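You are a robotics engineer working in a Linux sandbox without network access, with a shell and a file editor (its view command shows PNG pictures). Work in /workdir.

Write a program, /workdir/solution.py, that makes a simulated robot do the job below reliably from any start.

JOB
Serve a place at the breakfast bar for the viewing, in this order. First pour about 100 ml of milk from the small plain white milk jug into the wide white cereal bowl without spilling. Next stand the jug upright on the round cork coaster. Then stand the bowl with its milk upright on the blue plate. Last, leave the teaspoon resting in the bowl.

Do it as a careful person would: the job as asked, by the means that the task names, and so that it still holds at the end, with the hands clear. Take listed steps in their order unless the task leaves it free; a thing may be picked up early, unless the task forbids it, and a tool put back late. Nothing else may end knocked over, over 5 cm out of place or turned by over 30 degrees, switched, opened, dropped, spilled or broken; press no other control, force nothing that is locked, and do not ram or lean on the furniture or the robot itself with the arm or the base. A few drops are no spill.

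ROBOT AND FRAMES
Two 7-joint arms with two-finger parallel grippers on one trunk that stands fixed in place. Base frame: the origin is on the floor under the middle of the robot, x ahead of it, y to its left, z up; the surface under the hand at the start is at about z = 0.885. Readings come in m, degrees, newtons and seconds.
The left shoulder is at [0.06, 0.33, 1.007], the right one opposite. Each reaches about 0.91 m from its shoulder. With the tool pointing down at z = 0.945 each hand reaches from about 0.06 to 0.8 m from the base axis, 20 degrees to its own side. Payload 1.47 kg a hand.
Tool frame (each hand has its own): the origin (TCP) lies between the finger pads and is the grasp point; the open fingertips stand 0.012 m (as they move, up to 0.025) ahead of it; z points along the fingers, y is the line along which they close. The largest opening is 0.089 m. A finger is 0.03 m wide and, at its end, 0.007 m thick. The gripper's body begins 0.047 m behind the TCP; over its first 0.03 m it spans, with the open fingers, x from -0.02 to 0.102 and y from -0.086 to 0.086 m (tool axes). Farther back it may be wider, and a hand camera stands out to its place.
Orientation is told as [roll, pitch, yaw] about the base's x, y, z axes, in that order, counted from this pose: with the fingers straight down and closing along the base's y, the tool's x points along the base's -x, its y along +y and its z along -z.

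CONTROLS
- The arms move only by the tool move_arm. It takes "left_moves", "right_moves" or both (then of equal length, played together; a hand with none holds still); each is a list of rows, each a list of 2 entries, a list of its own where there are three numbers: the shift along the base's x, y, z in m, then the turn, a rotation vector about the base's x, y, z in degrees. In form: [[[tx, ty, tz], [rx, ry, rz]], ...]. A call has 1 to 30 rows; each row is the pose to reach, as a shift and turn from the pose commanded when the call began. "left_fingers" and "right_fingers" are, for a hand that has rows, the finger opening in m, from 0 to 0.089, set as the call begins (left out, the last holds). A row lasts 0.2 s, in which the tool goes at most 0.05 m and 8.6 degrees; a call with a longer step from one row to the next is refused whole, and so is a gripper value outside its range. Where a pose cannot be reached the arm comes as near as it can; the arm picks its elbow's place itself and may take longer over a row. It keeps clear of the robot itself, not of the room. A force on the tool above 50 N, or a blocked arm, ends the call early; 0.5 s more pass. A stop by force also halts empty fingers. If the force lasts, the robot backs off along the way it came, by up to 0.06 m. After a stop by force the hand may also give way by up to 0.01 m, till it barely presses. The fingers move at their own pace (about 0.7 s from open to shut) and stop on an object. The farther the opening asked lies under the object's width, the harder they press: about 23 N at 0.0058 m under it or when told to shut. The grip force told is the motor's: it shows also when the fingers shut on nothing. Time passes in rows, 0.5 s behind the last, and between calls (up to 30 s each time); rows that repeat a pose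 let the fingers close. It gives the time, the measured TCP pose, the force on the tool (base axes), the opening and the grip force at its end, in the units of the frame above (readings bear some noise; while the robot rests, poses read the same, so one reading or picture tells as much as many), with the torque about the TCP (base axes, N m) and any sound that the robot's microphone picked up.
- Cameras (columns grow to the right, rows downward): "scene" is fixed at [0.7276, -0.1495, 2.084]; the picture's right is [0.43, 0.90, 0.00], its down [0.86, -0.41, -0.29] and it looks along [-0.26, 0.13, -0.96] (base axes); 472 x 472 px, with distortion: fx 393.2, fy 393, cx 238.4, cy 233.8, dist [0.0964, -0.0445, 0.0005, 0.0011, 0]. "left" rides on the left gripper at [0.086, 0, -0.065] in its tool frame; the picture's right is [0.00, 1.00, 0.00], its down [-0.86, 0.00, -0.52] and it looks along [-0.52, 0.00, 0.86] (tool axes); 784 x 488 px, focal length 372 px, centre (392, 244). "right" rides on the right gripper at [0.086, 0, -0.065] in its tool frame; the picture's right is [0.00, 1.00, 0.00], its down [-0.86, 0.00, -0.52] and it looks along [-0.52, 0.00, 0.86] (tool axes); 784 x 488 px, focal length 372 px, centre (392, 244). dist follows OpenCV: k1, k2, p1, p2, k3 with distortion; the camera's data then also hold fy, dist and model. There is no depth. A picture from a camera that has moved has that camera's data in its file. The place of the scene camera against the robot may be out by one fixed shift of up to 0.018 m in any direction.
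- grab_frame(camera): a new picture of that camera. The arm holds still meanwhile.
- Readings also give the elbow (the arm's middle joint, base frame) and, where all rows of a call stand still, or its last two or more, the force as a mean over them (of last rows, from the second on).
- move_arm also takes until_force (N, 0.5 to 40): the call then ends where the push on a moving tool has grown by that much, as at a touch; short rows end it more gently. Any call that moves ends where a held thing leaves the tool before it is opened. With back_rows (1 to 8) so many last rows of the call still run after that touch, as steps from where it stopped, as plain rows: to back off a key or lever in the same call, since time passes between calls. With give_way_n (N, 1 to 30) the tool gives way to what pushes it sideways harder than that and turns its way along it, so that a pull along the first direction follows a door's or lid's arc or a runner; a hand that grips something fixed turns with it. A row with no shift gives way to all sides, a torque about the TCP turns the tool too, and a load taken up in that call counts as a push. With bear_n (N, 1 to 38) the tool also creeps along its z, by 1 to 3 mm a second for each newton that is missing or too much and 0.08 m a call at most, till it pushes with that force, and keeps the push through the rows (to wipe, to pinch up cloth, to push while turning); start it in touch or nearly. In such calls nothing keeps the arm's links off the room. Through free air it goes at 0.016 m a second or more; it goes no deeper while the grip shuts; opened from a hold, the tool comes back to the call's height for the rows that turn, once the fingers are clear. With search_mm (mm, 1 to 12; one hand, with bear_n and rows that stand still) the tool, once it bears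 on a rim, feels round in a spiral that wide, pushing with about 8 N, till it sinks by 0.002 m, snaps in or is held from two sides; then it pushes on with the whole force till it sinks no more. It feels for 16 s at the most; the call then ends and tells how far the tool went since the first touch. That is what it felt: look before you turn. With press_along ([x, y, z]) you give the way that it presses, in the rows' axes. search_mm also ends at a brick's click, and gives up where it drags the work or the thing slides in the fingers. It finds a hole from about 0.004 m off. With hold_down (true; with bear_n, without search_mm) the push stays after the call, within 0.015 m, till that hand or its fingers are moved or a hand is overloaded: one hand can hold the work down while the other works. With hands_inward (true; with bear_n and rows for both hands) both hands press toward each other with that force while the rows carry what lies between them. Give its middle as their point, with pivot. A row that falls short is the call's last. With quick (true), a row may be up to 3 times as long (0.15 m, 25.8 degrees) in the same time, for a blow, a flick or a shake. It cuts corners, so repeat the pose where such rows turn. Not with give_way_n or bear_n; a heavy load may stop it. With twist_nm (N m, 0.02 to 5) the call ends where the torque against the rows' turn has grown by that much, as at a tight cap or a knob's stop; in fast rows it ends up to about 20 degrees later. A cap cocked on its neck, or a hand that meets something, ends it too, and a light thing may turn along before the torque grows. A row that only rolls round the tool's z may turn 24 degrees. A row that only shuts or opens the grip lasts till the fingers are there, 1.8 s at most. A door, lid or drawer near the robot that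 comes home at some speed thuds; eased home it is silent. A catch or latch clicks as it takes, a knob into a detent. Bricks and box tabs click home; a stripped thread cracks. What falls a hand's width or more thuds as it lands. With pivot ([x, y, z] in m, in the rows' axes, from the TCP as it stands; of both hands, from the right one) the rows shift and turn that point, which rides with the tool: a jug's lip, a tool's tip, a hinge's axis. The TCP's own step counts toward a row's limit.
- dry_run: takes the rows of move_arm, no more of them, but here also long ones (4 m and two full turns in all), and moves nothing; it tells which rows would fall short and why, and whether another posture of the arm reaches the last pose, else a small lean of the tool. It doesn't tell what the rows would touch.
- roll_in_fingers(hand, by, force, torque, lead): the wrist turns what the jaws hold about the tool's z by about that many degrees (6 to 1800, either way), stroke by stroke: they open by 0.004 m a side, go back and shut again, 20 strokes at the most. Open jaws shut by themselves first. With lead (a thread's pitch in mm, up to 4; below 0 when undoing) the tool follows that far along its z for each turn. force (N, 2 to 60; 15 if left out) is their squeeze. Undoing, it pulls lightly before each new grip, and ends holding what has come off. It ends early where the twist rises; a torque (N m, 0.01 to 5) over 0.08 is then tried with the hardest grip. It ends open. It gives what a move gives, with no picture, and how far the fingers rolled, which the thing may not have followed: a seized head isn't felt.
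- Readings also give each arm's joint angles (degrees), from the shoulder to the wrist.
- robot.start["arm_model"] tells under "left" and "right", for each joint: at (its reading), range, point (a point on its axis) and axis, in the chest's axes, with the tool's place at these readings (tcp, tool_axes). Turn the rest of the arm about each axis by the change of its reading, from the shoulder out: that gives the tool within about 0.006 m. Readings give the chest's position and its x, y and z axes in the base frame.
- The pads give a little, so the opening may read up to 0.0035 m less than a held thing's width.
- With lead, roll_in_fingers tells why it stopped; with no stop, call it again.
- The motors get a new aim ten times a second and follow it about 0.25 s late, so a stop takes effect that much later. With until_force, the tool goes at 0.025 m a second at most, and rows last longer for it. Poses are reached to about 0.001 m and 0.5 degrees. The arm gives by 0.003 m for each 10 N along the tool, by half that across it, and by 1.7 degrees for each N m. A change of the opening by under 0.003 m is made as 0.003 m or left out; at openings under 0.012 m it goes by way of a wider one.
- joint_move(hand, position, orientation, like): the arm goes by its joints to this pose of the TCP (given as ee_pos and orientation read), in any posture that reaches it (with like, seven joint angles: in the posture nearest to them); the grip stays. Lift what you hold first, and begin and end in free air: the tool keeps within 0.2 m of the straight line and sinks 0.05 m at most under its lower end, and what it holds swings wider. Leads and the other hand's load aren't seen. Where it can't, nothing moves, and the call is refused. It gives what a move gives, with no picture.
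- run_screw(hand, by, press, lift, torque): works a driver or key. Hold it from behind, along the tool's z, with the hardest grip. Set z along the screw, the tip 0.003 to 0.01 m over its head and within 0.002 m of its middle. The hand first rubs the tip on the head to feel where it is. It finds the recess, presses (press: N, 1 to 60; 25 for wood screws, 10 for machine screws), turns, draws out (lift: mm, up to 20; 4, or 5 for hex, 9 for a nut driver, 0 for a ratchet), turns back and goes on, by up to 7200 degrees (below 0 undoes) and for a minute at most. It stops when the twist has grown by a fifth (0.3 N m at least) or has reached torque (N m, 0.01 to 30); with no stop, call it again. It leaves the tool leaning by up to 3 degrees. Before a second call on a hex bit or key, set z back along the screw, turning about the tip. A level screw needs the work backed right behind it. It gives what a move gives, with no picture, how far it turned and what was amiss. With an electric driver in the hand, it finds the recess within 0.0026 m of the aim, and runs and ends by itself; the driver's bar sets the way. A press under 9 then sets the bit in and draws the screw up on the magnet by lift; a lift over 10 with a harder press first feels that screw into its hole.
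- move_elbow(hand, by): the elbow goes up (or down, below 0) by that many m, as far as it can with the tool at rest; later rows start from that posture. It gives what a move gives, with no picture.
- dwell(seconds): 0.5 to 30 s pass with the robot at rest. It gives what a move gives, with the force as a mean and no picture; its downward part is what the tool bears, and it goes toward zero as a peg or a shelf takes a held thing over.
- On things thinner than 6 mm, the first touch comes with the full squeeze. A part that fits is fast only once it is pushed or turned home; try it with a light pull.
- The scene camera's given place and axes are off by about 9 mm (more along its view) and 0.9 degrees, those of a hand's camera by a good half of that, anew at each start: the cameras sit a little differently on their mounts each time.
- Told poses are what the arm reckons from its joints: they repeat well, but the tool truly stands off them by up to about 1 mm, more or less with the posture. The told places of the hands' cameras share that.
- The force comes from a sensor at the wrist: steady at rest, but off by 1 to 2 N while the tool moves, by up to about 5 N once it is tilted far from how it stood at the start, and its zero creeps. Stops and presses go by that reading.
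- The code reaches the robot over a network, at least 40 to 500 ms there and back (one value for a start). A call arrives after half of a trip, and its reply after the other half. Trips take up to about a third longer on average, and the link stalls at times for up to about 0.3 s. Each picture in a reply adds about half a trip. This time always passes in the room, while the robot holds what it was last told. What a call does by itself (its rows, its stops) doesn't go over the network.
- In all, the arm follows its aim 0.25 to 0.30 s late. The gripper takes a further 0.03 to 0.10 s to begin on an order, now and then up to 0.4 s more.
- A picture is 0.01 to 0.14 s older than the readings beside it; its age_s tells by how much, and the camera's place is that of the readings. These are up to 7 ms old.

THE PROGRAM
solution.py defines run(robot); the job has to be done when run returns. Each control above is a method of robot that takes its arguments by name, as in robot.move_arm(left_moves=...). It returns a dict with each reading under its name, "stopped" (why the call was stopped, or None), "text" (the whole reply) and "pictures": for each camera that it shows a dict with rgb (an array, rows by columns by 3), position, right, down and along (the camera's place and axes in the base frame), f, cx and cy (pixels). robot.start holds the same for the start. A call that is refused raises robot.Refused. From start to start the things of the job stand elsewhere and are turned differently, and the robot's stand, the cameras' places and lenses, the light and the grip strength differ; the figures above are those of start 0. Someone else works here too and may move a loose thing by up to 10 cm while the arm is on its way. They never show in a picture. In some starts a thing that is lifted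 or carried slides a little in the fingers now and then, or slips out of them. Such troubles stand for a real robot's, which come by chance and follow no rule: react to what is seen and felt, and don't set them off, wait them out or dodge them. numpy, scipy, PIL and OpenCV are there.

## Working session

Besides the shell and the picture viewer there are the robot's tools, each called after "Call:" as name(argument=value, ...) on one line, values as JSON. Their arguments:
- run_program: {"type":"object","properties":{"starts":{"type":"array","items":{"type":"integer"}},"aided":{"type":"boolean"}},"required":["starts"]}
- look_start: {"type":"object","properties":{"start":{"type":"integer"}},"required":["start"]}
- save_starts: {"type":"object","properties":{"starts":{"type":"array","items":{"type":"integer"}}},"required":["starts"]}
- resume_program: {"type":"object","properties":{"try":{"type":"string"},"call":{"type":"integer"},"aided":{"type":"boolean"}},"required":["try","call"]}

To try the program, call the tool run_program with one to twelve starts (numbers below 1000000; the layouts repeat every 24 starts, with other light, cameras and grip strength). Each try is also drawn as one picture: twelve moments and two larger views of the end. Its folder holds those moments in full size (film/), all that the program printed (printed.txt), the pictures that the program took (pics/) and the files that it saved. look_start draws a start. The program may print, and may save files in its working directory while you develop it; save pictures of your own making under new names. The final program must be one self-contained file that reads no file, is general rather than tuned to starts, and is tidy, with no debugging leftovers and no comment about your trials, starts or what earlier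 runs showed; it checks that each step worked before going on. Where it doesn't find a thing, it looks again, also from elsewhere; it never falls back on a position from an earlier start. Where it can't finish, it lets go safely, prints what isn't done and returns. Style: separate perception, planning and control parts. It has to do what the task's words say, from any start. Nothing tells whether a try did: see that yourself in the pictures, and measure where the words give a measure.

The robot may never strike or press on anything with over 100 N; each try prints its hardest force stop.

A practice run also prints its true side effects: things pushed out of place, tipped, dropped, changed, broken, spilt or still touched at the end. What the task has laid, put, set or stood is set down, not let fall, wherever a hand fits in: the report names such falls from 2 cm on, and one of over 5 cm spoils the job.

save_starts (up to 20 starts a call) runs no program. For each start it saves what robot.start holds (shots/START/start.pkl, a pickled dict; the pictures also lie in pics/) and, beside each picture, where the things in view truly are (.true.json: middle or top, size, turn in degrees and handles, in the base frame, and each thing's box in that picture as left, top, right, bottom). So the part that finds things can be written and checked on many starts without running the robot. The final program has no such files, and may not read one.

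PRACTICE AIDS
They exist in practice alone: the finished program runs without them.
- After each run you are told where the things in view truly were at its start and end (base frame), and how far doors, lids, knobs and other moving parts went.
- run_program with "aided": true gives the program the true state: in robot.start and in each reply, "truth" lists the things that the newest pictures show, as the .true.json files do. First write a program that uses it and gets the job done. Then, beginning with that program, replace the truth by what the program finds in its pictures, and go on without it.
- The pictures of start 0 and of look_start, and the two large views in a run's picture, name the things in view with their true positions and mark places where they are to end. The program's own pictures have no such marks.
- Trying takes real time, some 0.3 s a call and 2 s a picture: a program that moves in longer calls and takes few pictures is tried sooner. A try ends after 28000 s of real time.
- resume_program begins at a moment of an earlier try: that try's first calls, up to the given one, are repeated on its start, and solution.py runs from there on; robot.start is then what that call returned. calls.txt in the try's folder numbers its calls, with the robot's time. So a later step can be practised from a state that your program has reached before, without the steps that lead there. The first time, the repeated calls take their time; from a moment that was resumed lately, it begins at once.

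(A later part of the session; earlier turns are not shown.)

```bash
cd /workdir/dev; cat p1_view.py p2_find.py
```

```text
# =============================================================================
# Perception
# =============================================================================

Sighting = namedtuple("Sighting", "pose score")
SEARCH = 0.14  # how far from its last place a thing is looked for
FAINT = 0.006  # slope, a pixel, of an edge that only just shows


class View:
    """A picture together with the place of the camera that took it."""

    def __init__(self, picture, correction=np.eye(4)):
        told = pose_of(picture["position"],
                       np.c_[picture["right"], picture["down"], picture["along"]])
        self.camera = told @ correction
        self.focal = np.array([picture["f"], picture.get("fy", picture["f"])])
        self.centre = np.array([picture["cx"], picture["cy"]]) - 0.5
        self.distortion = picture.get("dist")
        rgb = cv2.GaussianBlur(picture["rgb"].astype(np.float32), (0, 0), 0.8)
        grey = rgb.mean(axis=2)
        white = np.median(rgb[grey >= np.percentile(grey, 60)], axis=0)
        logs = np.log(rgb / white.astype(np.float32) + 0.05)
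        self.light = logs.mean(axis=2)  # log of the brightness: near 0 on the bar
        self.warmth = logs[..., 0] - logs[..., 2]  # red against blue: near 0 on white
        self.clear = np.ones(grey.shape, np.uint8)  # 0 where something hides the bar

    def pixels(self, points):
        local = (points - self.camera[:3, 3]) @ self.camera[:3, :3]
        flat = np.clip(local[..., :2] / np.maximum(local[..., 2:], 1e-3), -3, 3)
        if self.distortion is not None:
            k1, k2, p1, p2, k3 = self.distortion
            x, y = flat[..., 0], flat[..., 1]
            r = np.minimum(x * x + y * y, 1.5)
            gain = 1 + k1 * r + k2 * r ** 2 + k3 * r ** 3
            flat = np.stack([x * gain + 2 * p1 * x * y + p2 * (r + 2 * x * x),
                             y * gain + p1 * (r + 2 * y * y) + 2 * p2 * x * y], -1)
        return flat * self.focal + self.centre

    def hull(self, points):
        return cv2.convexHull(np.round(self.pixels(points)).astype(np.int32))

    def hide(self, points, margin=6):
        """Leave out of every search what the hull of these points covers."""
        cv2.fillConvexPoly(self.clear, self.hull(points), 0)
        cv2.polylines(self.clear, [self.hull(points)], True, 0, 2 * margin)

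    def within(self, points):
        """This view with only what the hull of these points covers."""
        view = copy.copy(self)
        view.clear = self.clear & cv2.fillConvexPoly(np.zeros_like(self.clear), self.hull(points), 1)
        return view

    def sample(self, image, pixels):
        pixels = pixels.astype(np.float32)
        return cv2.remap(image, pixels[..., 0], pixels[..., 1], cv2.INTER_LINEAR,
                         borderMode=cv2.BORDER_REPLICATE)

    def shows(self, pixels):
        pixels = pixels.astype(np.float32)
        return cv2.remap(self.clear, pixels[..., 0], pixels[..., 1], cv2.INTER_NEAREST) > 0

    def grain(self, points):
        """Length that one pixel covers at each point."""
        return np.maximum((points - self.camera[:3, 3]) @ self.camera[:3, 2], 0.05) / self.focal[0]

    def coarsened(self, point, grain=0.0007):
        """This view with pixels that cover no less than a given length at a point."""
        scale = self.grain(point) / grain
        if scale > 0.9:
            return self
        view = copy.copy(self)
        view.light, view.warmth = (
            cv2.resize(cv2.GaussianBlur(image, (0, 0), 0.7 / scale), None, fx=scale, fy=scale)
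            for image in (self.light, self.warmth))
        view.clear = cv2.resize(self.clear, None, fx=scale, fy=scale, interpolation=cv2.INTER_NEAREST)
        view.focal, view.centre = self.focal * scale, (self.centre + 0.5) * scale - 0.5
        return view


class Plan:
    """A view redrawn from above on a level plane: rows run along y, columns along x."""

    def __init__(self, view, centre, half, height, cell):
        steps = np.arange(-round(half / cell), round(half / cell) + 1) * cell
        xy = np.stack(np.meshgrid(steps + centre[0], steps + centre[1]), -1)
        points = np.dstack([xy, np.full(xy.shape[:2], height)])
        pixels = view.pixels(points)
        seen = view.shows(pixels)
        x, y, width, depth = cv2.boundingRect(seen.astype(np.uint8))
        part = np.s_[y:y + max(depth, 1), x:x + max(width, 1)]
        self.view, self.cell, self.xy, self.pixels = view, cell, xy[part], pixels[part]
        self.seen = seen[part].astype(np.float32)
        self.blur = 0.5 * cell / np.median(view.grain(points[part]))
        self.light, self.warmth = self.drawn(view.light), self.drawn(view.warmth)

    def drawn(self, image):
        image = cv2.GaussianBlur(image, (0, 0), self.blur) if self.blur > 0.7 else image
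        return self.view.sample(image, self.pixels)

    def offsets(self, reach):
        steps = np.arange(-round(reach / self.cell), round(reach / self.cell) + 1) * self.cell
        return np.meshgrid(steps, steps)

    def mean_under(self, image, kernel, least=0.35):
        """Mean of the image under a kernel at each place; NaN where too little is seen."""
        kernel = kernel.astype(np.float32) / kernel.sum()
        share = correlate(self.seen, kernel)
        total = correlate(image * self.seen, kernel)
        return np.where(share > least, total / np.maximum(share, 1e-3), np.nan)

    def band(self, inner, outer):
        distance = np.hypot(*self.offsets(outer))
        return (distance >= inner) & (distance <= outer)

    def roundness(self, image, radius, sign=0):
        """How well edges, faint or strong, lie along a circle about each place.

        With a sign, only edges count where the image rises (1) or falls (-1) outward.
        """
        gx, gy = slopes(image - cv2.GaussianBlur(image, (0, 0), 3))
        size = np.sqrt(gx * gx + gy * gy + 0.01 ** 2)
        gx, gy = gx * self.seen / size, gy * self.seen / size
        x, y = self.offsets(radius + 3 * self.cell)
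        kernel = np.exp(-0.5 * ((np.hypot(x, y) - radius) / (0.8 * self.cell)) ** 2)
        kernel /= kernel.sum()
        angle = np.arctan2(y, x)
        if sign:
            gx, gy = sign * gx, sign * gy
        else:
            gx, gy, angle = gx * gx - gy * gy, 2 * gx * gy, 2 * angle
        total = correlate(gx, kernel * np.cos(angle)) + correlate(gy, kernel * np.sin(angle))
        return total / np.maximum(correlate(self.seen, kernel), 0.6)

    def peaks(self, score, count, spacing):
        """Places of the highest scores, as (row, column)."""
        score = np.nan_to_num(score, nan=-np.inf)
        found = []
        while len(found) < count and score.max() > -np.inf:
            index = np.unravel_index(score.argmax(), score.shape)
            found.append(index)
            score = np.where(np.linalg.norm(self.xy - self.xy[index], axis=2) < spacing,
                             -np.inf, score)
        return found


def slopes(image):
    return [cv2.Sobel(image, cv2.CV_32F, *order) / 8 for order in ((1, 0), (0, 1))]


def correlate(image, kernel):
    return cv2.filter2D(image.astype(np.float32), -1, kernel.astype(np.float32),
                        borderType=cv2.BORDER_CONSTANT)


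def projected(view, shape, pose):
    """Pixels of an outline at one pose or at many, and the directions along and across it."""
    points = moved(pose, shape.points)
    at = view.pixels(points)
    along = view.pixels(moved(pose, shape.points + 1e-4 * shape.tangents)) - at
    along /= np.linalg.norm(along, axis=-1, keepdims=True) + 1e-12
    across = np.stack([-along[..., 1], along[..., 0]], -1)
    broader = np.abs(((view.pixels(moved(pose, shape.points + shape.breadths)) - at) * across).sum(axis=-1))
    aside = shape.sides / view.grain(points) + np.sign(shape.sides) * broader
    return at + across * aside[..., None], along, across


def edge_profiles(view, image, shape, pose, offsets):
    """At offsets in pixels across each point of an outline: the image's slope, how surely
    that is an edge that runs along the outline, and whether the view shows the place."""
    at, along, across = (part[..., None, :] for part in projected(view, shape, pose))
    probes = at + offsets[:, None] * across
    rows = (-1, len(shape.points) * len(offsets), 2)
    patch = np.array([[view.sample(image, (probes + a * along + b * across).reshape(rows))
                       for b in (-0.75, 0.75)] for a in (-1.5, 0.0, 1.5)]).reshape((3, 2) + probes.shape[:-1])
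    slope, slant = (patch[:, 1] - patch[:, 0]).mean(axis=0) / 1.5, (patch[2] - patch[0]).mean(axis=0) / 3
    slope = np.where(shape.signs[:, None] == 0, np.abs(slope), slope * shape.signs[:, None])
    sure = (np.maximum(slope, 0) ** 2 - 2 * slant ** 2) / (slope ** 2 + 2 * slant ** 2 + FAINT ** 2)
    return slope, sure, view.shows(probes.reshape(rows)).reshape(slope.shape)


def edge_score(view, image, shape, poses, slack=(0.0,), least=0.6):
    """Share of an outline that lies on edges; less where under the least share of it shows."""
    _, sure, seen = edge_profiles(view, image, shape, poses, np.array(slack))
    seen = seen.all(axis=-1)
    return (sure.max(axis=-1) * seen).sum(axis=-1) / np.maximum(seen.sum(axis=-1), least * len(shape.points))


def nudged(pose, step):
    return pose @ pose_of(step[:3], Rotation.from_rotvec(step[3:], degrees=True).as_matrix())


def fit_outline(view, image, shape, pose, play, spans, least=0.6):
    """Pull an outline onto the edges of an image.

    play tells how far the pose may be off, along and about its own axes; spans
    are the distances in pixels over which each round looks for edges.
    """
    play = np.asarray(play, float)
    state = np.zeros(6)  # in units of play
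    for span in spans:
        offsets = np.linspace(-span, span, 4 * int(np.ceil(span)) + 1)
        now = nudged(pose, state * play)
        slope, sure, seen = edge_profiles(view, image, shape, now, offsets)
        sure = np.maximum(sure, 0) * seen
        best = (slope * sure * np.exp(-0.5 * (offsets / span) ** 2))[:, 1:-1].argmax(axis=1) + 1
        rows = np.arange(len(best))
        low, top, high = (slope[rows, best + i] for i in (-1, 0, 1))
        bend = np.minimum(low - 2 * top + high, -1e-6)
        miss = offsets[best] + np.clip((low - high) / (2 * bend), -1, 1) * (offsets[1] - offsets[0])
        at, _, across = projected(view, shape, now)
        trials = np.array([nudged(pose, (state + 1e-3 * unit) * play) for unit in np.eye(6)])
        rates = ((projected(view, shape, trials)[0] - at) * across).sum(axis=2).T / 1e-3
        step = np.zeros(6)
        for scale in (span, span / 2, span / 3, span / 3):
            weight = sure[rows, best] / (1 + ((miss - rates @ step) / scale) ** 2) ** 2
            step = np.linalg.solve(rates.T * weight @ rates + np.eye(6), rates.T * weight @ miss - state)
        state += step
    pose = nudged(pose, state * play)
    return Sighting(pose, edge_score(view, image, shape, pose, (-0.6, 0.6), least))


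def calibrate_camera(view, tool):
    """How the hand's camera truly sits, from where its open fingers show."""
    shape = carried(inv(view.camera) @ tool, FINGER_OUTLINE)
    side, depth = np.linspace(-0.011, 0.011, 23), np.linspace(-0.02, 0.02, 17)
    poses = view.camera @ np.array([shift(*step) for step in box(side, side, depth)])
    soft = cv2.GaussianBlur(view.light, (0, 0), 2.5) * 0.1
    start = poses[edge_score(view, soft, shape, poses).argmax()]
    fit = fit_outline(view, view.light, shape, start, [0.004] * 3 + [0.3] * 3, (8, 5, 3, 2, 2))
    return Sighting(inv(fit.pose) @ view.camera, fit.score)


def best_of(sightings):
    return max(sightings, key=lambda sighting: sighting.score, default=Sighting(None, 0.0))


def find_disc(view, last, half, shape, tinted):
    """Likely places of a round thing on the bar that differs in colour from what lies about it."""
    radius, height, sign = np.hypot(*shape.points[0, :2]), BAR + shape.points[0, 2], shape.signs[0]
    plan = Plan(view, last[:2, 3], half + radius, height, 0.003)
    inside = plan.mean_under(tinted(plan.warmth), plan.band(0.8 * radius, radius - 0.003), 0.15)
    outside = plan.mean_under(tinted(plan.warmth), plan.band(radius + 0.006, radius + 0.02), 0.15)
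    tint = np.maximum(inside - outside, 0)
    found = []
    for index in plan.peaks(plan.roundness(plan.warmth, radius, sign) * tint, 2, radius):
        pose = standing(plan.xy[index], BAR)
        near = view.coarsened(pose[:3, 3], 0.001)
        fit = fit_outline(near, near.warmth, shape, pose, [0.005, 0.005, 0, 0, 0, 0], (5, 3), 0.4)
        found.append(Sighting(fit.pose, fit.score * np.sqrt(tint[index])))
    return found


def find_coaster(view, last, half):
    return best_of(find_disc(view, last, half, COASTER_OUTLINE, lambda warmth: warmth > 0.3))


def find_plate(view, last, half):
    return best_of(find_disc(view, last, half, PLATE_OUTLINE, lambda warmth: warmth < -0.12))


def fit_white(view, shape, poses, play, gain=1.0):
    """The best of some poses of a white thing, pulled onto its edges."""
    near = view.coarsened(moved(poses[0], shape.points).mean(axis=0))
    pose = poses[edge_score(near, gain * near.light, shape, poses, least=1).argmax()]
    fit = fit_outline(near, gain * near.light, shape, pose, play, (3, 2, 1.5), 0.75)
    inside = near.pixels(moved(fit.pose, shape.points[shape.signs > 0] * (0.85, 0.85, 1)))[None]
    white = ((near.sample(near.light, inside) > -1.0) & (np.abs(near.sample(near.warmth, inside) - 0.08) < 0.25))
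    return Sighting(fit.pose, fit.score * min(np.mean(white | ~near.shows(inside)) / 0.6, 1) ** 2)


def rim_places(view, last, half, radius, height, count):
    """Places about which a light rim lies round a darker hollow; and the last place."""
    plan = Plan(view, last[:2, 3], half + radius, last[2, 3] + height, 0.0015)
    white = (plan.light > -1.0) & (np.abs(plan.warmth - 0.08) < 0.25)
    score = plan.roundness(plan.light, radius, 1) * plan.mean_under(white, plan.band(0.7 * radius, radius), 0.2) ** 2
    return [last[:2, 3]] + [plan.xy[index] for index in plan.peaks(score, count, 0.005)]


def find_bowl(view, last, half):
    steps = np.linspace(-0.003, 0.003, 7)
    trials = np.array([shift(*step) for step in box(steps, steps, [0])])
    return best_of([fit_white(view, BOWL_OUTLINE, standing(place, last[2, 3]) @ trials, [0.003, 0.003, 0.0005, 0, 0, 0])
                    for place in rim_places(view, last, half, BOWL_RIM - 1.5 * BOWL_WALL, BOWL_HEIGHT, 3)])


def find_jug(view, last, half):
    steps = np.linspace(-0.002, 0.002, 5)
    trials = np.array([standing(xy, 0, heading) for xy in box(steps, steps, [0]) for heading in range(0, 360, 8)])
    return best_of([fit_white(view, JUG_OUTLINE, standing(place, last[2, 3], heading_of(last)) @ trials, [0.003, 0.003, 0.0005, 0, 0, 5], 0.5)
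                    for place in rim_places(view, last, half, JUG_RIM - JUG_WALL, JUG_HEIGHT, 5)])


def spoon_matches(plan, headings):
    """For each heading and place, how nearly sharp edges on the smooth bar have the spoon's shape."""
    sharp = plan.drawn(np.clip(np.hypot(*slopes(plan.view.light)) / 0.04 - 0.7, 0, 1))
    rough = np.maximum(sharp, np.clip(-plan.light / 0.3 - 1.2, 0, 1))
    sharp = cv2.dilate(sharp, np.ones((3, 3), np.uint8))
    x, y = plan.offsets(0.09)
    scores = []
    for heading in np.radians(headings):
        along, across = np.cos(heading) * x + np.sin(heading) * y, np.cos(heading) * y - np.sin(heading) * x
        head = (np.hypot((along - 0.046) / 0.023, across / 0.0145) - 1) * 0.0145
        stem = np.hypot(np.maximum(np.abs(along + 0.022) - 0.044, 0), across) - 0.003
        beside = np.minimum(head, stem)
        parts = [plan.mean_under(sharp, part, 0.3)
                 for part in (stem < 0, (head < 0.002) & (across > 0.009), (head < 0.002) & (across < -0.009))]
        around = (beside > 0.007) * (beside < 0.018) * (1 + 8 * (np.abs(across) < 0.005))
        scores.append(np.min(parts, axis=0) - 1.5 * plan.mean_under(rough, around, 0.3))
    return np.nan_to_num(np.array(scores), nan=-2)


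def fit_spoon(view, rough):
    trials = np.array([standing(xy, 0, heading) for heading in range(-6, 7, 2)
                       for xy in box(np.linspace(-0.009, 0.009, 7), np.linspace(-0.0045, 0.0045, 7), [0])])
    near = view.coarsened(rough[:3, 3], 0.001)
    dim = 0.3 * near.light
    pose = rough @ trials[edge_score(near, dim, SPOON_OUTLINE, rough @ trials, least=1).argmax()]
    return fit_outline(near, dim, SPOON_OUTLINE, pose, [0.003, 0.003, 0, 0, 0, 3], (2.5, 1.5), 0.8)


def find_spoon(view, last, half):
    plan = Plan(view.coarsened(last[:3, 3], 0.001), last[:2, 3], half + 0.09, BAR + SPOON_HEIGHT, 0.003)
    headings = np.arange(0, 360, 8)
    matches = spoon_matches(plan, headings)
    best = matches.max(axis=0)
    roughs = [standing(plan.xy[index], BAR, headings[matches[(..., *index)].argmax()])
              for index in plan.peaks(best, 3, 0.05)]
    found = []
    for rough in [standing(last[:2, 3], BAR, heading_of(last))] + roughs:
        fit = fit_spoon(view, rough)
        near = np.linalg.norm(plan.xy - fit.pose[:2, 3], axis=2) < 0.008
        alike = np.abs(wrapped(headings - heading_of(fit.pose))) < 8
        found.append(Sighting(fit.pose, fit.score * matches[alike][:, near].max(initial=0)))
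    return best_of(found)


# How a thing is found, and the least scores to trust: anywhere, and near its last place.
Finder = namedtuple("Finder", "find anywhere nearby")
FINDERS = {"jug": Finder(find_jug, 0.66, 0.6), "bowl": Finder(find_bowl, 0.58, 0.36),
           "coaster": Finder(find_coaster, 0.75, 0.45), "plate": Finder(find_plate, 0.7, 0.4),
           "spoon": Finder(find_spoon, 0.53, 0.43)}


def find_near(view, name, last):
    """The pose of a thing near its last one, or None."""
    sighting = FINDERS[name].find(view, last, SEARCH)
    return sighting.pose if sighting.score > FINDERS[name].nearby else None


def find_close_up(view, shape, pose):
    """A thing's pose, in a view so close that only a part of it shows; None if it has shifted."""
    near = view.coarsened(moved(pose, shape.points).mean(axis=0), 0.001)
    fit = fit_outline(near, 0.4 * near.light, shape, pose, [0.003, 0.003, 0, 0, 0, 3], (4, 2.5, 1.5), 0.25)
    return fit.pose if fit.score > 0.42 else None


def find_held_jug(view, last, tool):
    """The pose of the jug in the fingers, where it may have swung, sagged or slid; or None."""
    near = view.coarsened(moved(last, JUG_OUTLINE.points).mean(axis=0), 0.001)
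    dim, pinch = 0.4 * near.light, pose_of(tool[:3, 3], last[:3, :3])
    swings = np.array([tool @ turn("y", angle) @ inv(tool) for angle in range(-24, 25, 4)])
    sags = np.array([pinch @ shift(0, y, z) @ turn("y", angle) @ inv(pinch)
                     for angle, y, z in box(range(-15, 19, 3), (-0.004, 0, 0.004), (0, -0.004, -0.008))])
    poses = (swings[:, None] @ sags @ last).reshape(-1, 4, 4)
    scores = edge_score(near, dim, JUG_OUTLINE, poses, (-1, 1), 0.45)
    starts = [last, *poses[np.argsort(-scores)[:4]]]
    best = best_of(fit_outline(near, dim, carried(inv(pinch) @ last, JUG_OUTLINE), start @ inv(last) @ pinch,
                               [0.002, 0.003, 0.003, 4, 4, 3], (3, 2, 1.5), 0.45) for start in starts)
    return best.pose @ inv(pinch) @ last if best.score > 0.55 else None


def find_all(views, names):
    """The best pose that any of the views gives for each of some things, where it can be trusted."""
    found = {}
    for name in names:
        best = best_of(FINDERS[name].find(view, standing(WORKPLACE, BAR), WORKPLACE_HALF) for view in views)
        if best.score > FINDERS[name].anywhere:
            found[name] = best.pose
    return found


def milk_edge(view, bowl):
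    """The level in the bowl at which a creamy disc ends, and how clearly that shows."""
    levels = np.arange(0.0115, 0.046, 0.00025)
    discs = np.array([shift(z=level) @ np.diag([radius, radius, 1, 1])
                      for level, radius in zip(levels, np.interp(levels, BOWL_LEVELS, BOWL_RADII))])
    cream = cv2.GaussianBlur(view.warmth + 0.3 * view.light, (0, 0), 1.0) * 0.5
    circle, steps = outline(ring(1, 0, 90), sign=-1), np.linspace(-0.003, 0.003, 9)
    inside = view.within(moved(bowl, ring(BOWL_RIM - 3 * BOWL_WALL, BOWL_HEIGHT, 60)))
    scores = np.max([edge_score(inside, cream, circle, bowl @ shift(*step) @ discs, least=0.4)
                     for step in box(steps, steps, [0])], axis=0)
    return levels[scores.argmax()], scores.max()


def milk_in(view, bowl):
    """Millilitres in the bowl, or None if no milk shows."""
    level, score = milk_edge(view, bowl)
    return np.interp(level, BOWL_LEVELS, BOWL_HOLDS) if score > 0.4 else None


def streak_in(view, bowl):
    """The contrast of a thin thing, dark or bright, that crosses the bowl's inside toward its rim."""
    near = view.coarsened(bowl[:3, 3] + (0, 0, BOWL_HEIGHT), 0.001)
    pixels = near.pixels(np.array([moved(bowl, ring(radius, BOWL_HEIGHT, 400))
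                                   for radius in np.linspace(0.04, 0.066, 14)]))
    light, seen = near.sample(near.light, pixels), near.shows(pixels)
    before, after = (light - np.roll(light, step, axis=1) for step in (8, -8))
    streak = np.maximum(np.minimum(before, after), -np.maximum(before, after))
    return np.median((streak * seen).max(axis=1))


def disc(radius, cell):
    size = 2 * round(radius / cell) + 1
    return cv2.getStructuringElement(cv2.MORPH_ELLIPSE, (size, size))


def bar_masks(views, xy, cell):
    """At places on the bar: whether only edges show there, and whether the plain bar does."""
    points = np.dstack([xy, np.full(xy.shape[:2], BAR)])
    edged, empty, plain = np.zeros((3, *xy.shape[:2]), bool)
    for view in views:
        pixels = view.pixels(points)
        slope = np.hypot(*slopes(cv2.GaussianBlur(view.light, (0, 0), 1.2)))
        slope = view.sample(cv2.dilate(slope, np.ones((5, 5), np.uint8)), pixels)
        smooth = view.shows(pixels) & (slope < 0.03)
        _, labels, sizes, _ = cv2.connectedComponentsWithStats(smooth.astype(np.uint8), connectivity=4)
        wide = smooth & (sizes[labels, cv2.CC_STAT_AREA] * cell ** 2 > 0.04)
        edged |= view.shows(pixels) & (slope > 0.05)
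        empty |= wide
        plain |= wide & (view.sample(view.light, pixels) > -0.3)
    return edged & ~empty & (xy[..., 0] > ROBOT_FRONT), plain


def map_bar(views, poses):
    """Where other things stand, as posts (x, y, radius, top), and places where the bar is bare."""
    cell = 0.005
    steps = np.arange(-WORKPLACE_HALF, WORKPLACE_HALF, cell)
    xy = np.stack(np.meshgrid(steps, steps), -1) + WORKPLACE
    edged, plain = bar_masks(views, xy, cell)
    for name, pose in poses.items():
        for x, radius, _ in POSTS[name]:
            edged &= np.linalg.norm(xy - (pose @ shift(x))[:2, 3], axis=2) > radius + 0.015
    solid = edged.astype(np.uint8)
    for operation, radius in ((cv2.MORPH_CLOSE, 0.03), (cv2.MORPH_OPEN, 0.03), (cv2.MORPH_CLOSE, 0.1)):
        solid = cv2.morphologyEx(solid, operation, disc(radius, cell))
    for contour in cv2.findContours(solid, cv2.RETR_EXTERNAL, cv2.CHAIN_APPROX_SIMPLE)[0]:
        cv2.fillConvexPoly(solid, cv2.convexHull(contour), 1)
    inward = cell * cv2.distanceTransform(solid, cv2.DIST_L2, 3)
    tops = BAR + np.minimum(0.06 + 1.5 * inward, CLUTTER_HEIGHT)
    clutter = np.dstack([xy, np.full(solid.shape, 0.028), tops])[::8, ::8][solid[::8, ::8] > 0]
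    bare = cv2.erode((plain & (solid == 0)).astype(np.uint8), disc(LOAD_RADIUS, cell))
    return clutter, xy[::4, ::4][bare[::4, ::4] > 0]
```

```bash
cd /workdir; ls runs | tail -8; cat runs/029_start7/detail.txt | cut -c1-260 | head -70; ls runs/029_start7; cat dev/ds.py | head -60
```

```text
028_start1
028_start5
028_start6
028_start7
029_start19
029_start5
029_start6
029_start7
   [7] SWING [ 17.   0.   3.  73. -12.  73.  20.] [8.3, 0.3, 11.8, 72.8, -12.1, 73.1, 20.1]
   [10] pic1 jug:  (0.8743,0.0443,0.885) h96 s0.77 d294 err [-0.9 -0.1  0.1] 0
   [10] pic3 jug:  (0.8689,0.0398,0.885) h98 s0.79 d291 err [-6.3 -4.6 -0.1] 2
   [10] pic2 bowl:  (0.2046,0.0028,0.885) h0 s0.80 d422 err [-0.4 -1.2  0.1] 0
   [10] pic4 bowl:  (0.2007,-0.0005,0.885) h0 s0.84 d427 err [-4.3 -4.5 -0.1] 0
   [10] pic1 coaster:  (0.5881,-0.3078,0.885) h0 s0.99 d458 err [-0.9  1.2  0. ] 0
   [10] pic3 coaster:  (0.5848,-0.3126,0.885) h0 s1.00 d463 err [-4.2 -3.6  0. ] 0
   [10] pic4 coaster:  (0.5831,-0.3117,0.885) h0 s0.99 d462 err [-5.9 -2.7  0. ] 0
   [10] pic1 plate:  (0.5753,0.2218,0.885) h0 s0.99 d76 err [-0.7 -1.2  0. ] 0
   [10] pic3 plate:  (0.5701,0.2151,0.885) h0 s0.95 d72 err [-5.9 -7.9  0. ] 0
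   [10] pic1 spoon:  (0.7844,0.3751,0.885) h-4 s0.79 d291 err [-0.6 -0.9  0. ] 1
   map 40 796
BOWL to (0.6700,-0.2000,0.885) h0
[10] t=21 PLAN bowl right pitch 70 skew 140 cost 0.3 goal (0.6700,-0.2000,0.905) h-75
   [13] pic5 bowl:  (0.2044,0.0014,0.885) h0 s0.87 d4 err [-0.6 -2.6  0.2] 0
   [15] pic6 bowl:  (0.2049,0.0024,0.885) h0 s0.87 d1 err [-0.1 -1.6  0.2] 0
   [19] pic7 close bowl 0.62 d0.6 true-exp [ 0.1  1.6 -0.2] 0 tilt 0
   [21] pic8 close bowl 0.54 d1.7 true-exp [ 0.1  1.6 -0.2] 0 tilt 0
   [22] shut gap 0.0129 force 27.9 F [-0.3, -0.1, 0.1] z 0.9463
   [23] way 0.52/0.44 s0.2 foot mm [21 20 20 20 20 20 20 20 20 20 26 20] [ 20  17 -23 100  29  59  10]
   [27] release bowl dz 0.1 gap 0.0129
[31] t=72 PLAN jug left pitch 12 skew -90 cost 5.3 goal (0.6270,-0.2745,0.978) h60
   [37] pic9 jug:  (0.8735,0.0442,0.885) h97 s0.78 d6 err [-1.6 -0.2 -0.5] 1
   [39] pic10 jug:  (0.8741,0.0444,0.884) h97 s0.81 d1 err [-1.  -0.  -0.8] 1
   [43] pic11 close jug 0.84 d0.5 true-exp [-0.1 -1.   0.8] -1 tilt 0
   [45] pic12 close jug 0.77 d0.3 true-exp [-0.1 -1.   0.8] -1 tilt 0
   [46] shut gap 0.0157 force 27.9 F [1.7, 1.5, 2.7] z 0.9505
   [47] way 0.50/0.35 s123.0 foot mm [149  57  25  25  25  25  25  43  54  61  76  99] [ 35  76 -50  17 -13  32  64]
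   DRY left hand would fall short: row 3 (row 3: the arm is stretched; short by 0.02 m and 0.0 degrees; another posture of the arm reaches the last pose)
Setback: left hand to [ 0.55 -0.13  1.05]: out of reach
[49] t=102 PLAN jug left pitch 12 skew -90 cost 3.2 goal (0.5955,-0.2430,0.978) h30
   [49] way 0.37/0.29 s123.0 foot mm [149  84  32  25  25  25  47  66  79  85  89  99] [ 34  76 -50  17 -13  32  64]
   DRY left hand would fall short: row 3 (row 3: the arm is stretched; short by 0.013 m and 0.0 degrees; another posture of the arm reaches the last pose)
Setback: left hand to [ 0.6  -0.08  1.05]: out of reach
[51] t=104 PLAN jug left pitch 12 skew -90 cost 6.7 stop (0.7500,0.0200,0.885) h60
   [51] way 0.39/0.16 s123.0 foot mm [149  74  25  25  25  25  25  25  25  25  25  25] [ 34  76 -50  17 -13  32  64]
   DRY left hand would fall short: row 3 (row 3: the arm is stretched; short by 0.012 m and 0.0 degrees; another posture of the arm reaches the last pose)
Setback: left hand to [ 0.71 -0.03  0.98]: out of reach
[53] t=108 PLAN jug left pitch 12 skew -90 cost 6.7 stop (0.7300,-0.0200,0.885) h60
   [53] way 0.40/0.19 s123.0 foot mm [149  72  25  25  26  25  25  25  25  25  25  25] [ 34  76 -50  17 -13  32  64]
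   DRY left hand would fall short: row 3 (row 3: the arm is stretched; short by 0.012 m and 0.0 degrees; another posture of the arm reaches the last pose)
Setback: left hand to [ 0.69 -0.07  0.98]: out of reach
[55] t=112 PLAN jug left pitch 12 skew -90 cost 8.2 stop (0.6300,-0.0400,0.885) h75
   [55] way 0.43/0.28 s123.0 foot mm [149  85  34  25  26  26  35  54  66  72  77  25] [ 34  76 -50  17 -13  32  64]
   DRY left hand would fall short: row 3 (row 3: the arm is stretched; short by 0.012 m and 0.0 degrees; another posture of the arm reaches the last pose)
Setback: left hand to [ 0.61 -0.1   0.98]: out of reach
[57] t=116 PLAN jug left pitch 12 skew -90 cost 8.7 stop (0.7700,-0.0400,0.885) h45
   [57] way 0.19/0.17 s123.0 foot mm [149 132 116 104  88  72  57  41  27  27  27  25] [ 34  76 -50  17 -13  32  64]
   DRY left hand would fall short: row 5 (row 5: the arm is stretched; short by 0.025 m and 0.0 degrees; another posture of the arm reaches the last pose)
Setback: left hand to [ 0.72 -0.08  0.98]: out of reach
[59] t=120 PLAN jug left pitch 12 skew -90 cost 10.1 stop (0.6900,-0.0200,0.885) h75
   [59] way 0.33/0.22 s123.0 foot mm [149 110  77  56  56  56  76  88  88  88  88  25] [ 34  76 -50  17 -13  32  64]
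   DRY left hand would fall short: row 4 (row 4: the arm is stretched; short by 0.019 m and 0.0 degrees; another posture of the arm reaches the last pose)
Setback: left hand to [ 0.67 -0.08  0.98]: out of reach
[61] t=123 PLAN jug left pitch 12 skew -90 cost 10.8 stop (0.7500,0.0200,0.885) h30
   [61] way 0.38/0.19 s123.0 foot mm [149  72  25  25  25  25  25  25  25  25  25  25] [ 34  76 -50  17 -13  32  64]
   DRY left hand would fall short: row 3 (row 3: the arm is stretched; short by 0.02 m and 0.0 degrees; another posture of the arm reaches the last pose)
Setback: left hand to [ 0.69 -0.01  0.98]: out of reach
   [62] way 0.23/0.15 s123.0 foot mm [149 135 120 119 133 140 139 129 115 102  88  25] [ 34  76 -50  17 -13  32  64]
   DRY left hand would fall short: row 5 (row 5: the arm is stretched; short by 0.024 m and 0.0 degrees; another posture of the arm reaches the last pose)
Setback: left hand to [ 0.73 -0.04  0.98]: out of reach
   [64] way 0.48/0.27 s123.0 foot mm [149 101  59  25  25  39  48  48  27  42  66  25] [ 34  76 -50  17 -13  32  64]
   DRY left hand would fall short: row 3 (row 3: the arm is stretched; short by 0.013 m and 0.0 degrees; another posture of the arm reaches the last pose)
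Setback: left hand to [ 0.63 -0.11  0.98]: out of reach
   [66] way 0.45/0.37 s123.0 foot mm [149 102  58  25  26  26  26  26  27  25  25  25] [ 34  76 -50  17 -13  32  64]
   DRY left hand would fall short: row 3, 4 (row 3: the arm is stretched; short by 0.011 m and 0.0 degrees; another posture of the arm reaches the last pose)
Setback: left hand to [ 0.52 -0.12  0.98]: out of reach
   [68] way 0.50/0.36 s123.0 foot mm [149  89  39  25  48  48  48  29  25  25  25  25] [ 34  76 -50  17 -13  32  64]
   DRY left hand would fall short: row 3 (row 3: the arm is stretched; short by 0.02 m and 0.0 degrees; another posture of the arm reaches the last pose)
Setback: left hand to [ 0.53 -0.11  0.98]: out of reach
calls.txt
detail.txt
film
film.png
log.pkl
pics
printed.txt
solution.py
import glob,pickle,os,sys,time,json
import numpy as np,cv2
from util import loadpic
NAMES = {"jug": "milk jug", "bowl": "cereal bowl", "coaster": "coaster", "plate": "side plate", "spoon": "teaspoon"}
def load_core():
    g={}
    exec(''.join(open(f'/workdir/dev/{p}.py').read() for p in ['p0_head','p1_view','p2_find','p3_plan','p4_plan']),g); return g
globals().update(load_core())
np.set_printoptions(precision=4,suppress=True,linewidth=170)
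def pics(run):
    return [x for x in sorted(glob.glob(run+'/pics/*.png'),key=lambda p:int(os.path.basename(p).split('_')[0])) if '/000_' not in x]
def entries(pattern='*',kinds=None):
    for run in sorted(glob.glob('/workdir/runs/'+pattern)):
        if not os.path.exists(run+'/log.pkl'): continue
        P=pics(run)
        for e in pickle.load(open(run+'/log.pkl','rb')):
            if kinds and e['kind'] not in kinds: continue
            e['run']=run; e['name']=os.path.basename(run)
            if 'n' in e:
                if e['n']>len(P): continue
                e['file']=P[e['n']-1]
            yield e
def view_of(e):
    v=View(loadpic(e['file']),e['corr']); v.clear=cv2.imdecode(e['clear'],0); v.file=e['file']; return v
def true_pose(name,t):
    if name == "jug":
        return standing(t["centre"], t["foot_top_z"][0], t["yaw"] + 180) @ shift(0.0175)
    return standing(t["centre"], BAR if name in ("plate", "coaster") else t["foot_top_z"][0], t["yaw"] if name == "spoon" else 0)
def draw(v,items,file=None):
    im=cv2.cvtColor(loadpic(v.file)['rgb'],cv2.COLOR_RGB2BGR).copy()
    im[v.clear==0]=im[v.clear==0]//2+np.array([40,0,0],np.uint8)
    for pts,col in items:
        for p in v.pixels(pts): cv2.circle(im,(int(round(p[0]*8)),int(round(p[1]*8))),8,col,-1,cv2.LINE_AA,3)
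    return im
def sheet(ims,out,cols=3,scale=0.65):
    ims=[cv2.resize(i,None,fx=scale,fy=scale,interpolation=cv2.INTER_AREA) for i in ims]
    h=max(i.shape[0] for i in ims); w=max(i.shape[1] for i in ims)
    S=np.zeros((h*((len(ims)+cols-1)//cols),w*cols,3),np.uint8)
    for k,i in enumerate(ims):
        if i.ndim==2: i=cv2.cvtColor(i,cv2.COLOR_GRAY2BGR)
        S[k//cols*h:k//cols*h+i.shape[0],k%cols*w:k%cols*w+i.shape[1]]=i
    cv2.imwrite('/workdir/pics/'+out,S)
def crop(v,c,half,pts=(),size=240,stretch=True,text=''):
    im=cv2.cvtColor(loadpic(v.file)['rgb'],cv2.COLOR_RGB2BGR)
    p=v.pixels(c); r=half/v.grain(c); k=size/2/r
    M=np.array([[k,0,size/2-k*p[0]],[0,k,size/2-k*p[1]]]); o=cv2.warpAffine(im,M,(size,size),flags=cv2.INTER_CUBIC)
    if stretch:
        m=cv2.warpAffine(v.clear,M,(size,size))>0; lo,hi=np.percentile(o[m],[10,99]) if m.any() else (0,255); o=np.clip((o-lo*.9)*255/(hi-lo*.9),0,255).astype(np.uint8).copy()
    for P,col in pts:
        for q in (v.pixels(P) if P.shape[1]==3 else P)@M[:,:2].T+M[:,2]: cv2.circle(o,tuple(np.round(q).astype(int)),0,col,-1)
    cv2.putText(o,text,(2,12),0,.42,(0,0,255),1)
    return o

def last_of(e,name,noise=0.002):
    if len(e['args'])==2: return e['args']
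    c,half,foot=e['args']; t=e['truth'].get(NAMES[name]); rng=np.random.default_rng(e['n'])
    h=heading_of(true_pose(name,t))+rng.normal()*2 if t and half<.5 else 0
    return standing(c+rng.normal(size=2)*noise*(half<.5),foot,h),half
```

```bash
cd /workdir; cat runs/029_start6/detail.txt | cut -c1-260 | head -120
```

```text
   [7] SWING [ 17.   0.   3.  73. -12.  73.  20.] [8.9, 0.1, 11.2, 73.3, -12.4, 72.7, 20.1]
   [10] pic1 jug:  (0.8994,0.1251,0.885) h-139 s0.80 d300 err [ 1.7 -3.4  0.1] -0
   [10] pic3 jug:  (0.8955,0.1313,0.885) h-138 s0.83 d296 err [-2.3  2.7  0.1] 1
   [10] pic3 bowl:  (0.4034,-0.2465,0.885) h0 s0.74 d443 err [-0.6  0.5  0.1] 0
   [10] pic4 bowl:  (0.4027,-0.2448,0.885) h0 s0.91 d441 err [-1.3  2.2  0.4] 0
   [10] pic1 coaster:  (0.8822,-0.0453,0.885) h0 s1.00 d343 err [ 0.2 -2.3  0. ] 0
   [10] pic3 coaster:  (0.8787,-0.0412,0.885) h0 s1.00 d338 err [-3.3  1.8  0. ] 0
   [10] pic1 plate:  (0.5012,0.1129,0.885) h0 s0.99 d106 err [ 1.2 -2.1  0. ] 0
   [10] pic2 plate:  (0.5017,0.1129,0.885) h0 s0.99 d105 err [ 1.7 -2.1  0. ] 0
   [10] pic3 plate:  (0.4963,0.1178,0.885) h0 s1.00 d109 err [-3.7  2.8  0. ] 0
   [10] pic4 plate:  (0.4978,0.1204,0.885) h0 s0.97 d106 err [-2.2  5.4  0. ] 0
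   [10] pic1 spoon:  (0.5304,0.5789,0.885) h-17 s0.71 d434 err [ 2.4 -3.1  0. ] 3
   [10] pic2 spoon:  (0.5306,0.5800,0.885) h-18 s0.79 d436 err [ 2.6 -2.   0. ] 2
   map 76 620
[10] t=22 PLAN jug left pitch 33 skew 140 cost 11.6 stop (0.7500,0.0400,0.885) h-105
   [14] pic5 jug:  (0.8966,0.1260,0.885) h-139 s0.77 d5 err [-1.2 -2.5  0.4] -0
   [16] pic6 jug:  (0.8973,0.1260,0.886) h-138 s0.68 d1 err [-0.5 -2.5  0.7] 1
   [19] pic7 close jug 0.74 d0.3 true-exp [-2.  -1.5 -0.7] -1 tilt 0
   [21] pic8 close jug 0.67 d0.6 true-exp [-2.  -1.5 -0.7] -1 tilt 0
   [22] shut gap 0.0616 force 27.5 F [3.6, 1.5, 2.7] z 0.9851
   [23] way 0.17/0.17 s0.6 foot mm [9 8 8 8 8 8 8 8 8 8 8 8] [ 71  61 -65  70   0  47  73]
   STOPPED stopped in row 11 (left hand): the held thing left the tool; the commanded pose is now the measured one
Setback: stopped in row 11 (left hand): the held thing left the tool; the commanded pose is now the measured one
[29] t=83 PLAN jug left pitch 24 skew 90 cost 4.3 goal (0.4887,-0.2448,0.978) h180
   [34] pic9 jug:  (0.8435,0.0780,0.885) h-114 s0.88 d89 err [ 0.6 -2.   0.4] -0
[34] t=90 PLAN jug left pitch 24 skew 90 cost 4.8 goal (0.4887,-0.2448,0.978) h180
   [40] pic10 jug:  (0.8425,0.0789,0.886) h-115 s0.86 d1 err [-0.4 -1.1  0.8] -1
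   [42] pic11 jug:  (0.8419,0.0801,0.886) h-114 s0.87 d1 err [-1.   0.1  1.4] -0
   [46] pic12 close jug 0.86 d0.5 true-exp [-0.3  1.  -1.4] 0 tilt 0
   [48] pic13 close jug 0.78 d0.6 true-exp [-0.3  1.  -1.4] 0 tilt 0
   [49] shut gap 0.0172 force 28.0 F [2.9, -2.9, 5.0] z 0.9514
   [50] way 0.59/0.52 s1.1 foot mm [27 26 25 25 25 25 48 48 30 25 57 98] [-50  45 101 133  -4  13 -49]
   [53] GAP ('jug', 0.0164) -> 0.0148
   [54] pic14 in hand s0.83 turn [-11.   7.   4.] tilt 20 true 18
   pic14 held jug tilt 18/20 off [ -7. -18. -18.] gap 0.0148
   [54] pic14 bowl:  (0.4040,-0.2472,0.887) h0 s0.80 d3 err [-0.  -0.2  1.5] 0
[54] t=125 PLAN jug left pitch 13 skew 84 cost 4.7 goal (0.4871,-0.2249,0.980) h-165
   [56] pic15 in hand s0.85 turn [-2.  0.  1.] tilt 21 true 20
   pic15 held jug tilt 20/21 off [  2. -19. -17.] gap 0.0148
   [56] pic15 bowl:  (0.4038,-0.2468,0.887) h0 s0.80 d0 err [-0.2  0.2  2.2] 0
   pic15 MILK None [0.0115 0.0271]
   [56] way 0.20/0.19 s0.8 foot mm [99 93 93 93 93 93 93 93 93 94 94 95] [-18  70  83 105  -8  -1 -57]
   [60] pic16 in hand s0.84 turn [0. 0. 1.] tilt 0 true 1
   pic16 held jug tilt 1/0 off [-2. -2. -2.] gap 0.0148
   [67] TIP to rest 125 weighed -1.980198019801982
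   [67] way 0.20/0.18 s0.9 foot mm [ 95  95  94  94  94  94  93  94  94  94  94 100] [-53  38 106 138   1   5 -38]
   [70] pic17 in hand s0.84 turn [-1.  0.  0.] tilt 21 true 20
   pic17 held jug tilt 20/21 off [  1. -19. -16.] gap 0.0148
   [70] pic17 bowl:  (0.4040,-0.2465,0.888) h0 s0.82 d0 err [0.  0.5 2.6] 0
   pic17 MILK 16.625000000000007 [0.0133 0.6906]
   [70] way 0.20/0.18 s0.8 foot mm [100  93  93  93  93  93  93  93  93  94  94  95] [-18  71  83 104  -8   0 -57]
   [74] pic18 in hand s0.87 turn [-3.  0. -1.] tilt 3 true 3
   pic18 held jug tilt 3/3 off [-1. -5. -3.] gap 0.0148
   [81] TIP to rest 42 weighed 103.96039603960395
   [81] way 0.20/0.18 s0.9 foot mm [ 96  95  95  95  95  95  95  95  96  96  96 102] [-54  37 106 139  -1   4 -35]
   [84] pic19 in hand s0.88 turn [-1. -0. -0.] tilt 25 true 24
   pic19 held jug tilt 24/25 off [  2. -23. -19.] gap 0.0144
   [84] pic19 bowl:  (0.4040,-0.2463,0.888) h0 s0.79 d0 err [0.  0.7 2.7] 0
   pic19 MILK 97.87500000000011 [0.0285 0.6324]
[84] t=180 PLAN jug left pitch 11 skew 83 cost 10.4 stop (0.5300,-0.1400,0.885) h165
   [84] way 0.26/0.21 s1.2 foot mm [103  71  44  25  25  25  25  25  25  25  25  25] [-11  87  86  67  -8  57 -78]
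   [87] pic20 in hand s0.92 turn [ 1. -0.  1.] tilt 3 true 3
   pic20 held jug tilt 3/3 off [-5. -4. -4.] gap 0.0144
   STOPPED stopped in row 3 (left hand): the arm was blocked (forearm on something outside); the commanded pose is now the measured one
Setback: left hand to [ 0.59 -0.16  0.95]: stopped in row 3 (left hand): the arm was blocked (forearm on something outside); the commanded pose is now the measured one
[90] t=194 PLAN jug left pitch 11 skew 82 cost 9.3 stop (0.7100,-0.0600,0.885) h-165
   [90] way 0.39/0.21 s10.8 foot mm [25 25 48 48 48 48 48 48 48 48 25 25] [-15  86  82  55  -4  43 -76]
   [94] pic21 in hand s0.89 turn [-3.  3. -1.] tilt 7 true 7
   pic21 held jug tilt 7/7 off [-3. -8. -7.] gap 0.014
   [100] pic22 close jug 0.74 d4.1 true-exp [-0.7  4.1 -3. ] -6 tilt 3
   [103] pic23 close jug 0.84 d4.8 true-exp [2.3 4.5 0. ] 3 tilt 0
   [103] release jug dz 11.4 gap 0.0296
[106] t=225 PLAN jug left pitch 24 skew 90 cost 3.3 goal (0.8787,-0.0412,0.911) h-90
   [111] pic24 jug:  (0.7124,-0.0680,0.885) h-159 s0.86 d6 err [-0.3 -0.7  0.4] -0
   [113] pic25 jug:  (0.7127,-0.0669,0.886) h-159 s0.85 d1 err [0.  0.4 1.1] 0
   [117] pic26 close jug 0.83 d0.1 true-exp [ 0.2  0.4 -1.1] -0 tilt 0
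   [119] pic27 close jug 0.80 d0.5 true-exp [ 0.2  0.4 -1.1] -0 tilt 0
   [120] shut gap 0.0172 force 28.3 F [1.3, -3.5, 3.1] z 0.9517
   [121] way 0.07/0.05 s1.9 foot mm [43 48 53 58 63 68 73 78 83 89 94 97] [ 84  58 -74  87  44  20  15]
   [124] pic28 in hand s0.79 turn [-4.  2.  1.] tilt 12 true 12
   pic28 held jug tilt 12/12 off [ 12.  -1. -10.] gap 0.0164
   [124] pic28 coaster:  (0.8805,-0.0453,0.885) h0 s1.00 d4 err [-1.5 -2.3  0. ] 0
   [124] way 0.21/0.17 s104.9 foot mm [97 82 67 52 36 30 30 30 30 30 31 31] [ 50  77 -60  53  49   5  16]
   [126] GAP ('jug', 0.0164) -> 0.0148
   [127] pic29 in hand s0.84 turn [-7.  5.  3.] tilt 9 true 9
   pic29 held jug tilt 9/9 off [ 7. -4. -9.] gap 0.0148
[127] t=256 PLAN jug left pitch 13 skew 83 cost 4.8 goal (0.8685,-0.0453,0.911) h-120
   [127] way 0.20/0.12 s2.7 foot mm [ 27  27  27  28  28  32  44  56  68  80  93 101] [ -6  29  34  96  28   3 -40]
   [130] pic30 in hand s0.83 turn [-0.  0.  1.] tilt 20 true 20
   pic30 held jug tilt 20/20 off [ 13. -10. -15.] gap 0.0148
   [130] pic30 coaster:  (0.8814,-0.0445,0.885) h0 s0.99 d1 err [-0.6 -1.5  0. ] 0
   [130] way 0.19/0.15 s2.3 foot mm [100  86  72  59  45  31  29  30  30  30  31  31] [  4  77  55  43  21   0 -67]
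   [133] pic31 in hand s0.85 turn [-0. -0.  2.] tilt 0 true 1
   pic31 held jug tilt 1/0 off [ 1. -0. -1.] gap 0.0148
   [139] pic32 close jug 0.80 d2.0 true-exp [-1.6 -1.4  0. ] -5 tilt 0
   [142] pic33 close jug 0.83 d0.8 true-exp [ 0.1 -0.4  0. ] -1 tilt 0
   [142] release jug dz 9.9 gap 0.03
   [146] pic34 jug:  (0.8692,-0.0437,0.891) h-125 s0.84 d1 err [ 0.3 -1.3  0.2] -0
   [146] pic34 coaster:  (0.8815,-0.0439,0.885) h0 s0.83 d1 err [-0.5 -0.9  0. ] 0
[146] t=280 PLAN bowl left pitch 70 skew -100 cost 0.3 goal (0.4963,0.1178,0.918) h15
   [150] pic35 bowl:  (0.4060,-0.2464,0.887) h0 s0.89 d2 err [2.  0.6 2.5] 0
   [152] pic36 bowl:  (0.4054,-0.2466,0.887) h0 s0.82 d1 err [1.4 0.4 1.9] 0
   [156] pic37 close bowl 0.65 d0.4 true-exp [-1.4 -0.4 -1.9] 0 tilt 0
   [158] pic38 close bowl 0.65 d0.5 true-exp [-1.4 -0.4 -1.9] 0 tilt 0
   [159] shut gap 0.0129 force 27.3 F [-0.8, -1.2, 0.7] z 0.9487
   [160] way 0.40/0.37 s0.2 foot mm [22 22 22 23 36 48 48 48 48 48 48 33] [ 28  -8 -18 126  20  58   5]
   [162] GAP ('bowl', 0.0129) -> 0.0121
   pic39 held bowl tilt 1/0 off [ 2. -1. -7.] gap 0.0121
   [163] pic39 plate:  (0.5012,0.1137,0.885) h0 s0.93 d6 err [ 2.2 -0.3  0. ] 0
   [166] release bowl dz 4.4 gap 0.0121
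   [171] pic40 bowl:  (0.5045,0.1124,0.899) h0 s0.83 d4 err [1.5 0.4 0.9] 0
   [171] pic40 plate:  (0.5006,0.1139,0.885) h0 s0.99 d1 err [ 1.6 -0.1  0. ] 0
[171] t=321 PLAN spoon left pitch 90 skew 180 cost 1.2 goal (0.5123,0.1413,1.017) h-105
   [176] pic41 spoon:  (0.5292,0.5818,0.885) h-20 s0.77 d2 err [ 1.2 -0.2  0. ] 0
   [178] pic42 spoon:  (0.5303,0.5804,0.885) h-20 s0.77 d2 err [ 2.3 -1.6  0. ] 0
   [182] pic43 close spoon 0.85 d0.2 true-exp [-2.7  0.7  0. ] -0 tilt 0
   [184] pic44 close spoon 0.81 d0.6 true-exp [-2.7  0.7  0. ] -0 tilt 0
   [186] shut gap 0.0082 force 27.7 F [0.1, -0.5, 0.6] z 0.9127
   [187] way 0.50/0.43 s0.7 foot mm [ 15  15  15  15  27  36  77 102 102 102 117 132] [ 39   2 -19 102   0  76  95]
   pic45 held spoon tilt 0/0 off [ 1.  2. -0.] gap 0.0082
```

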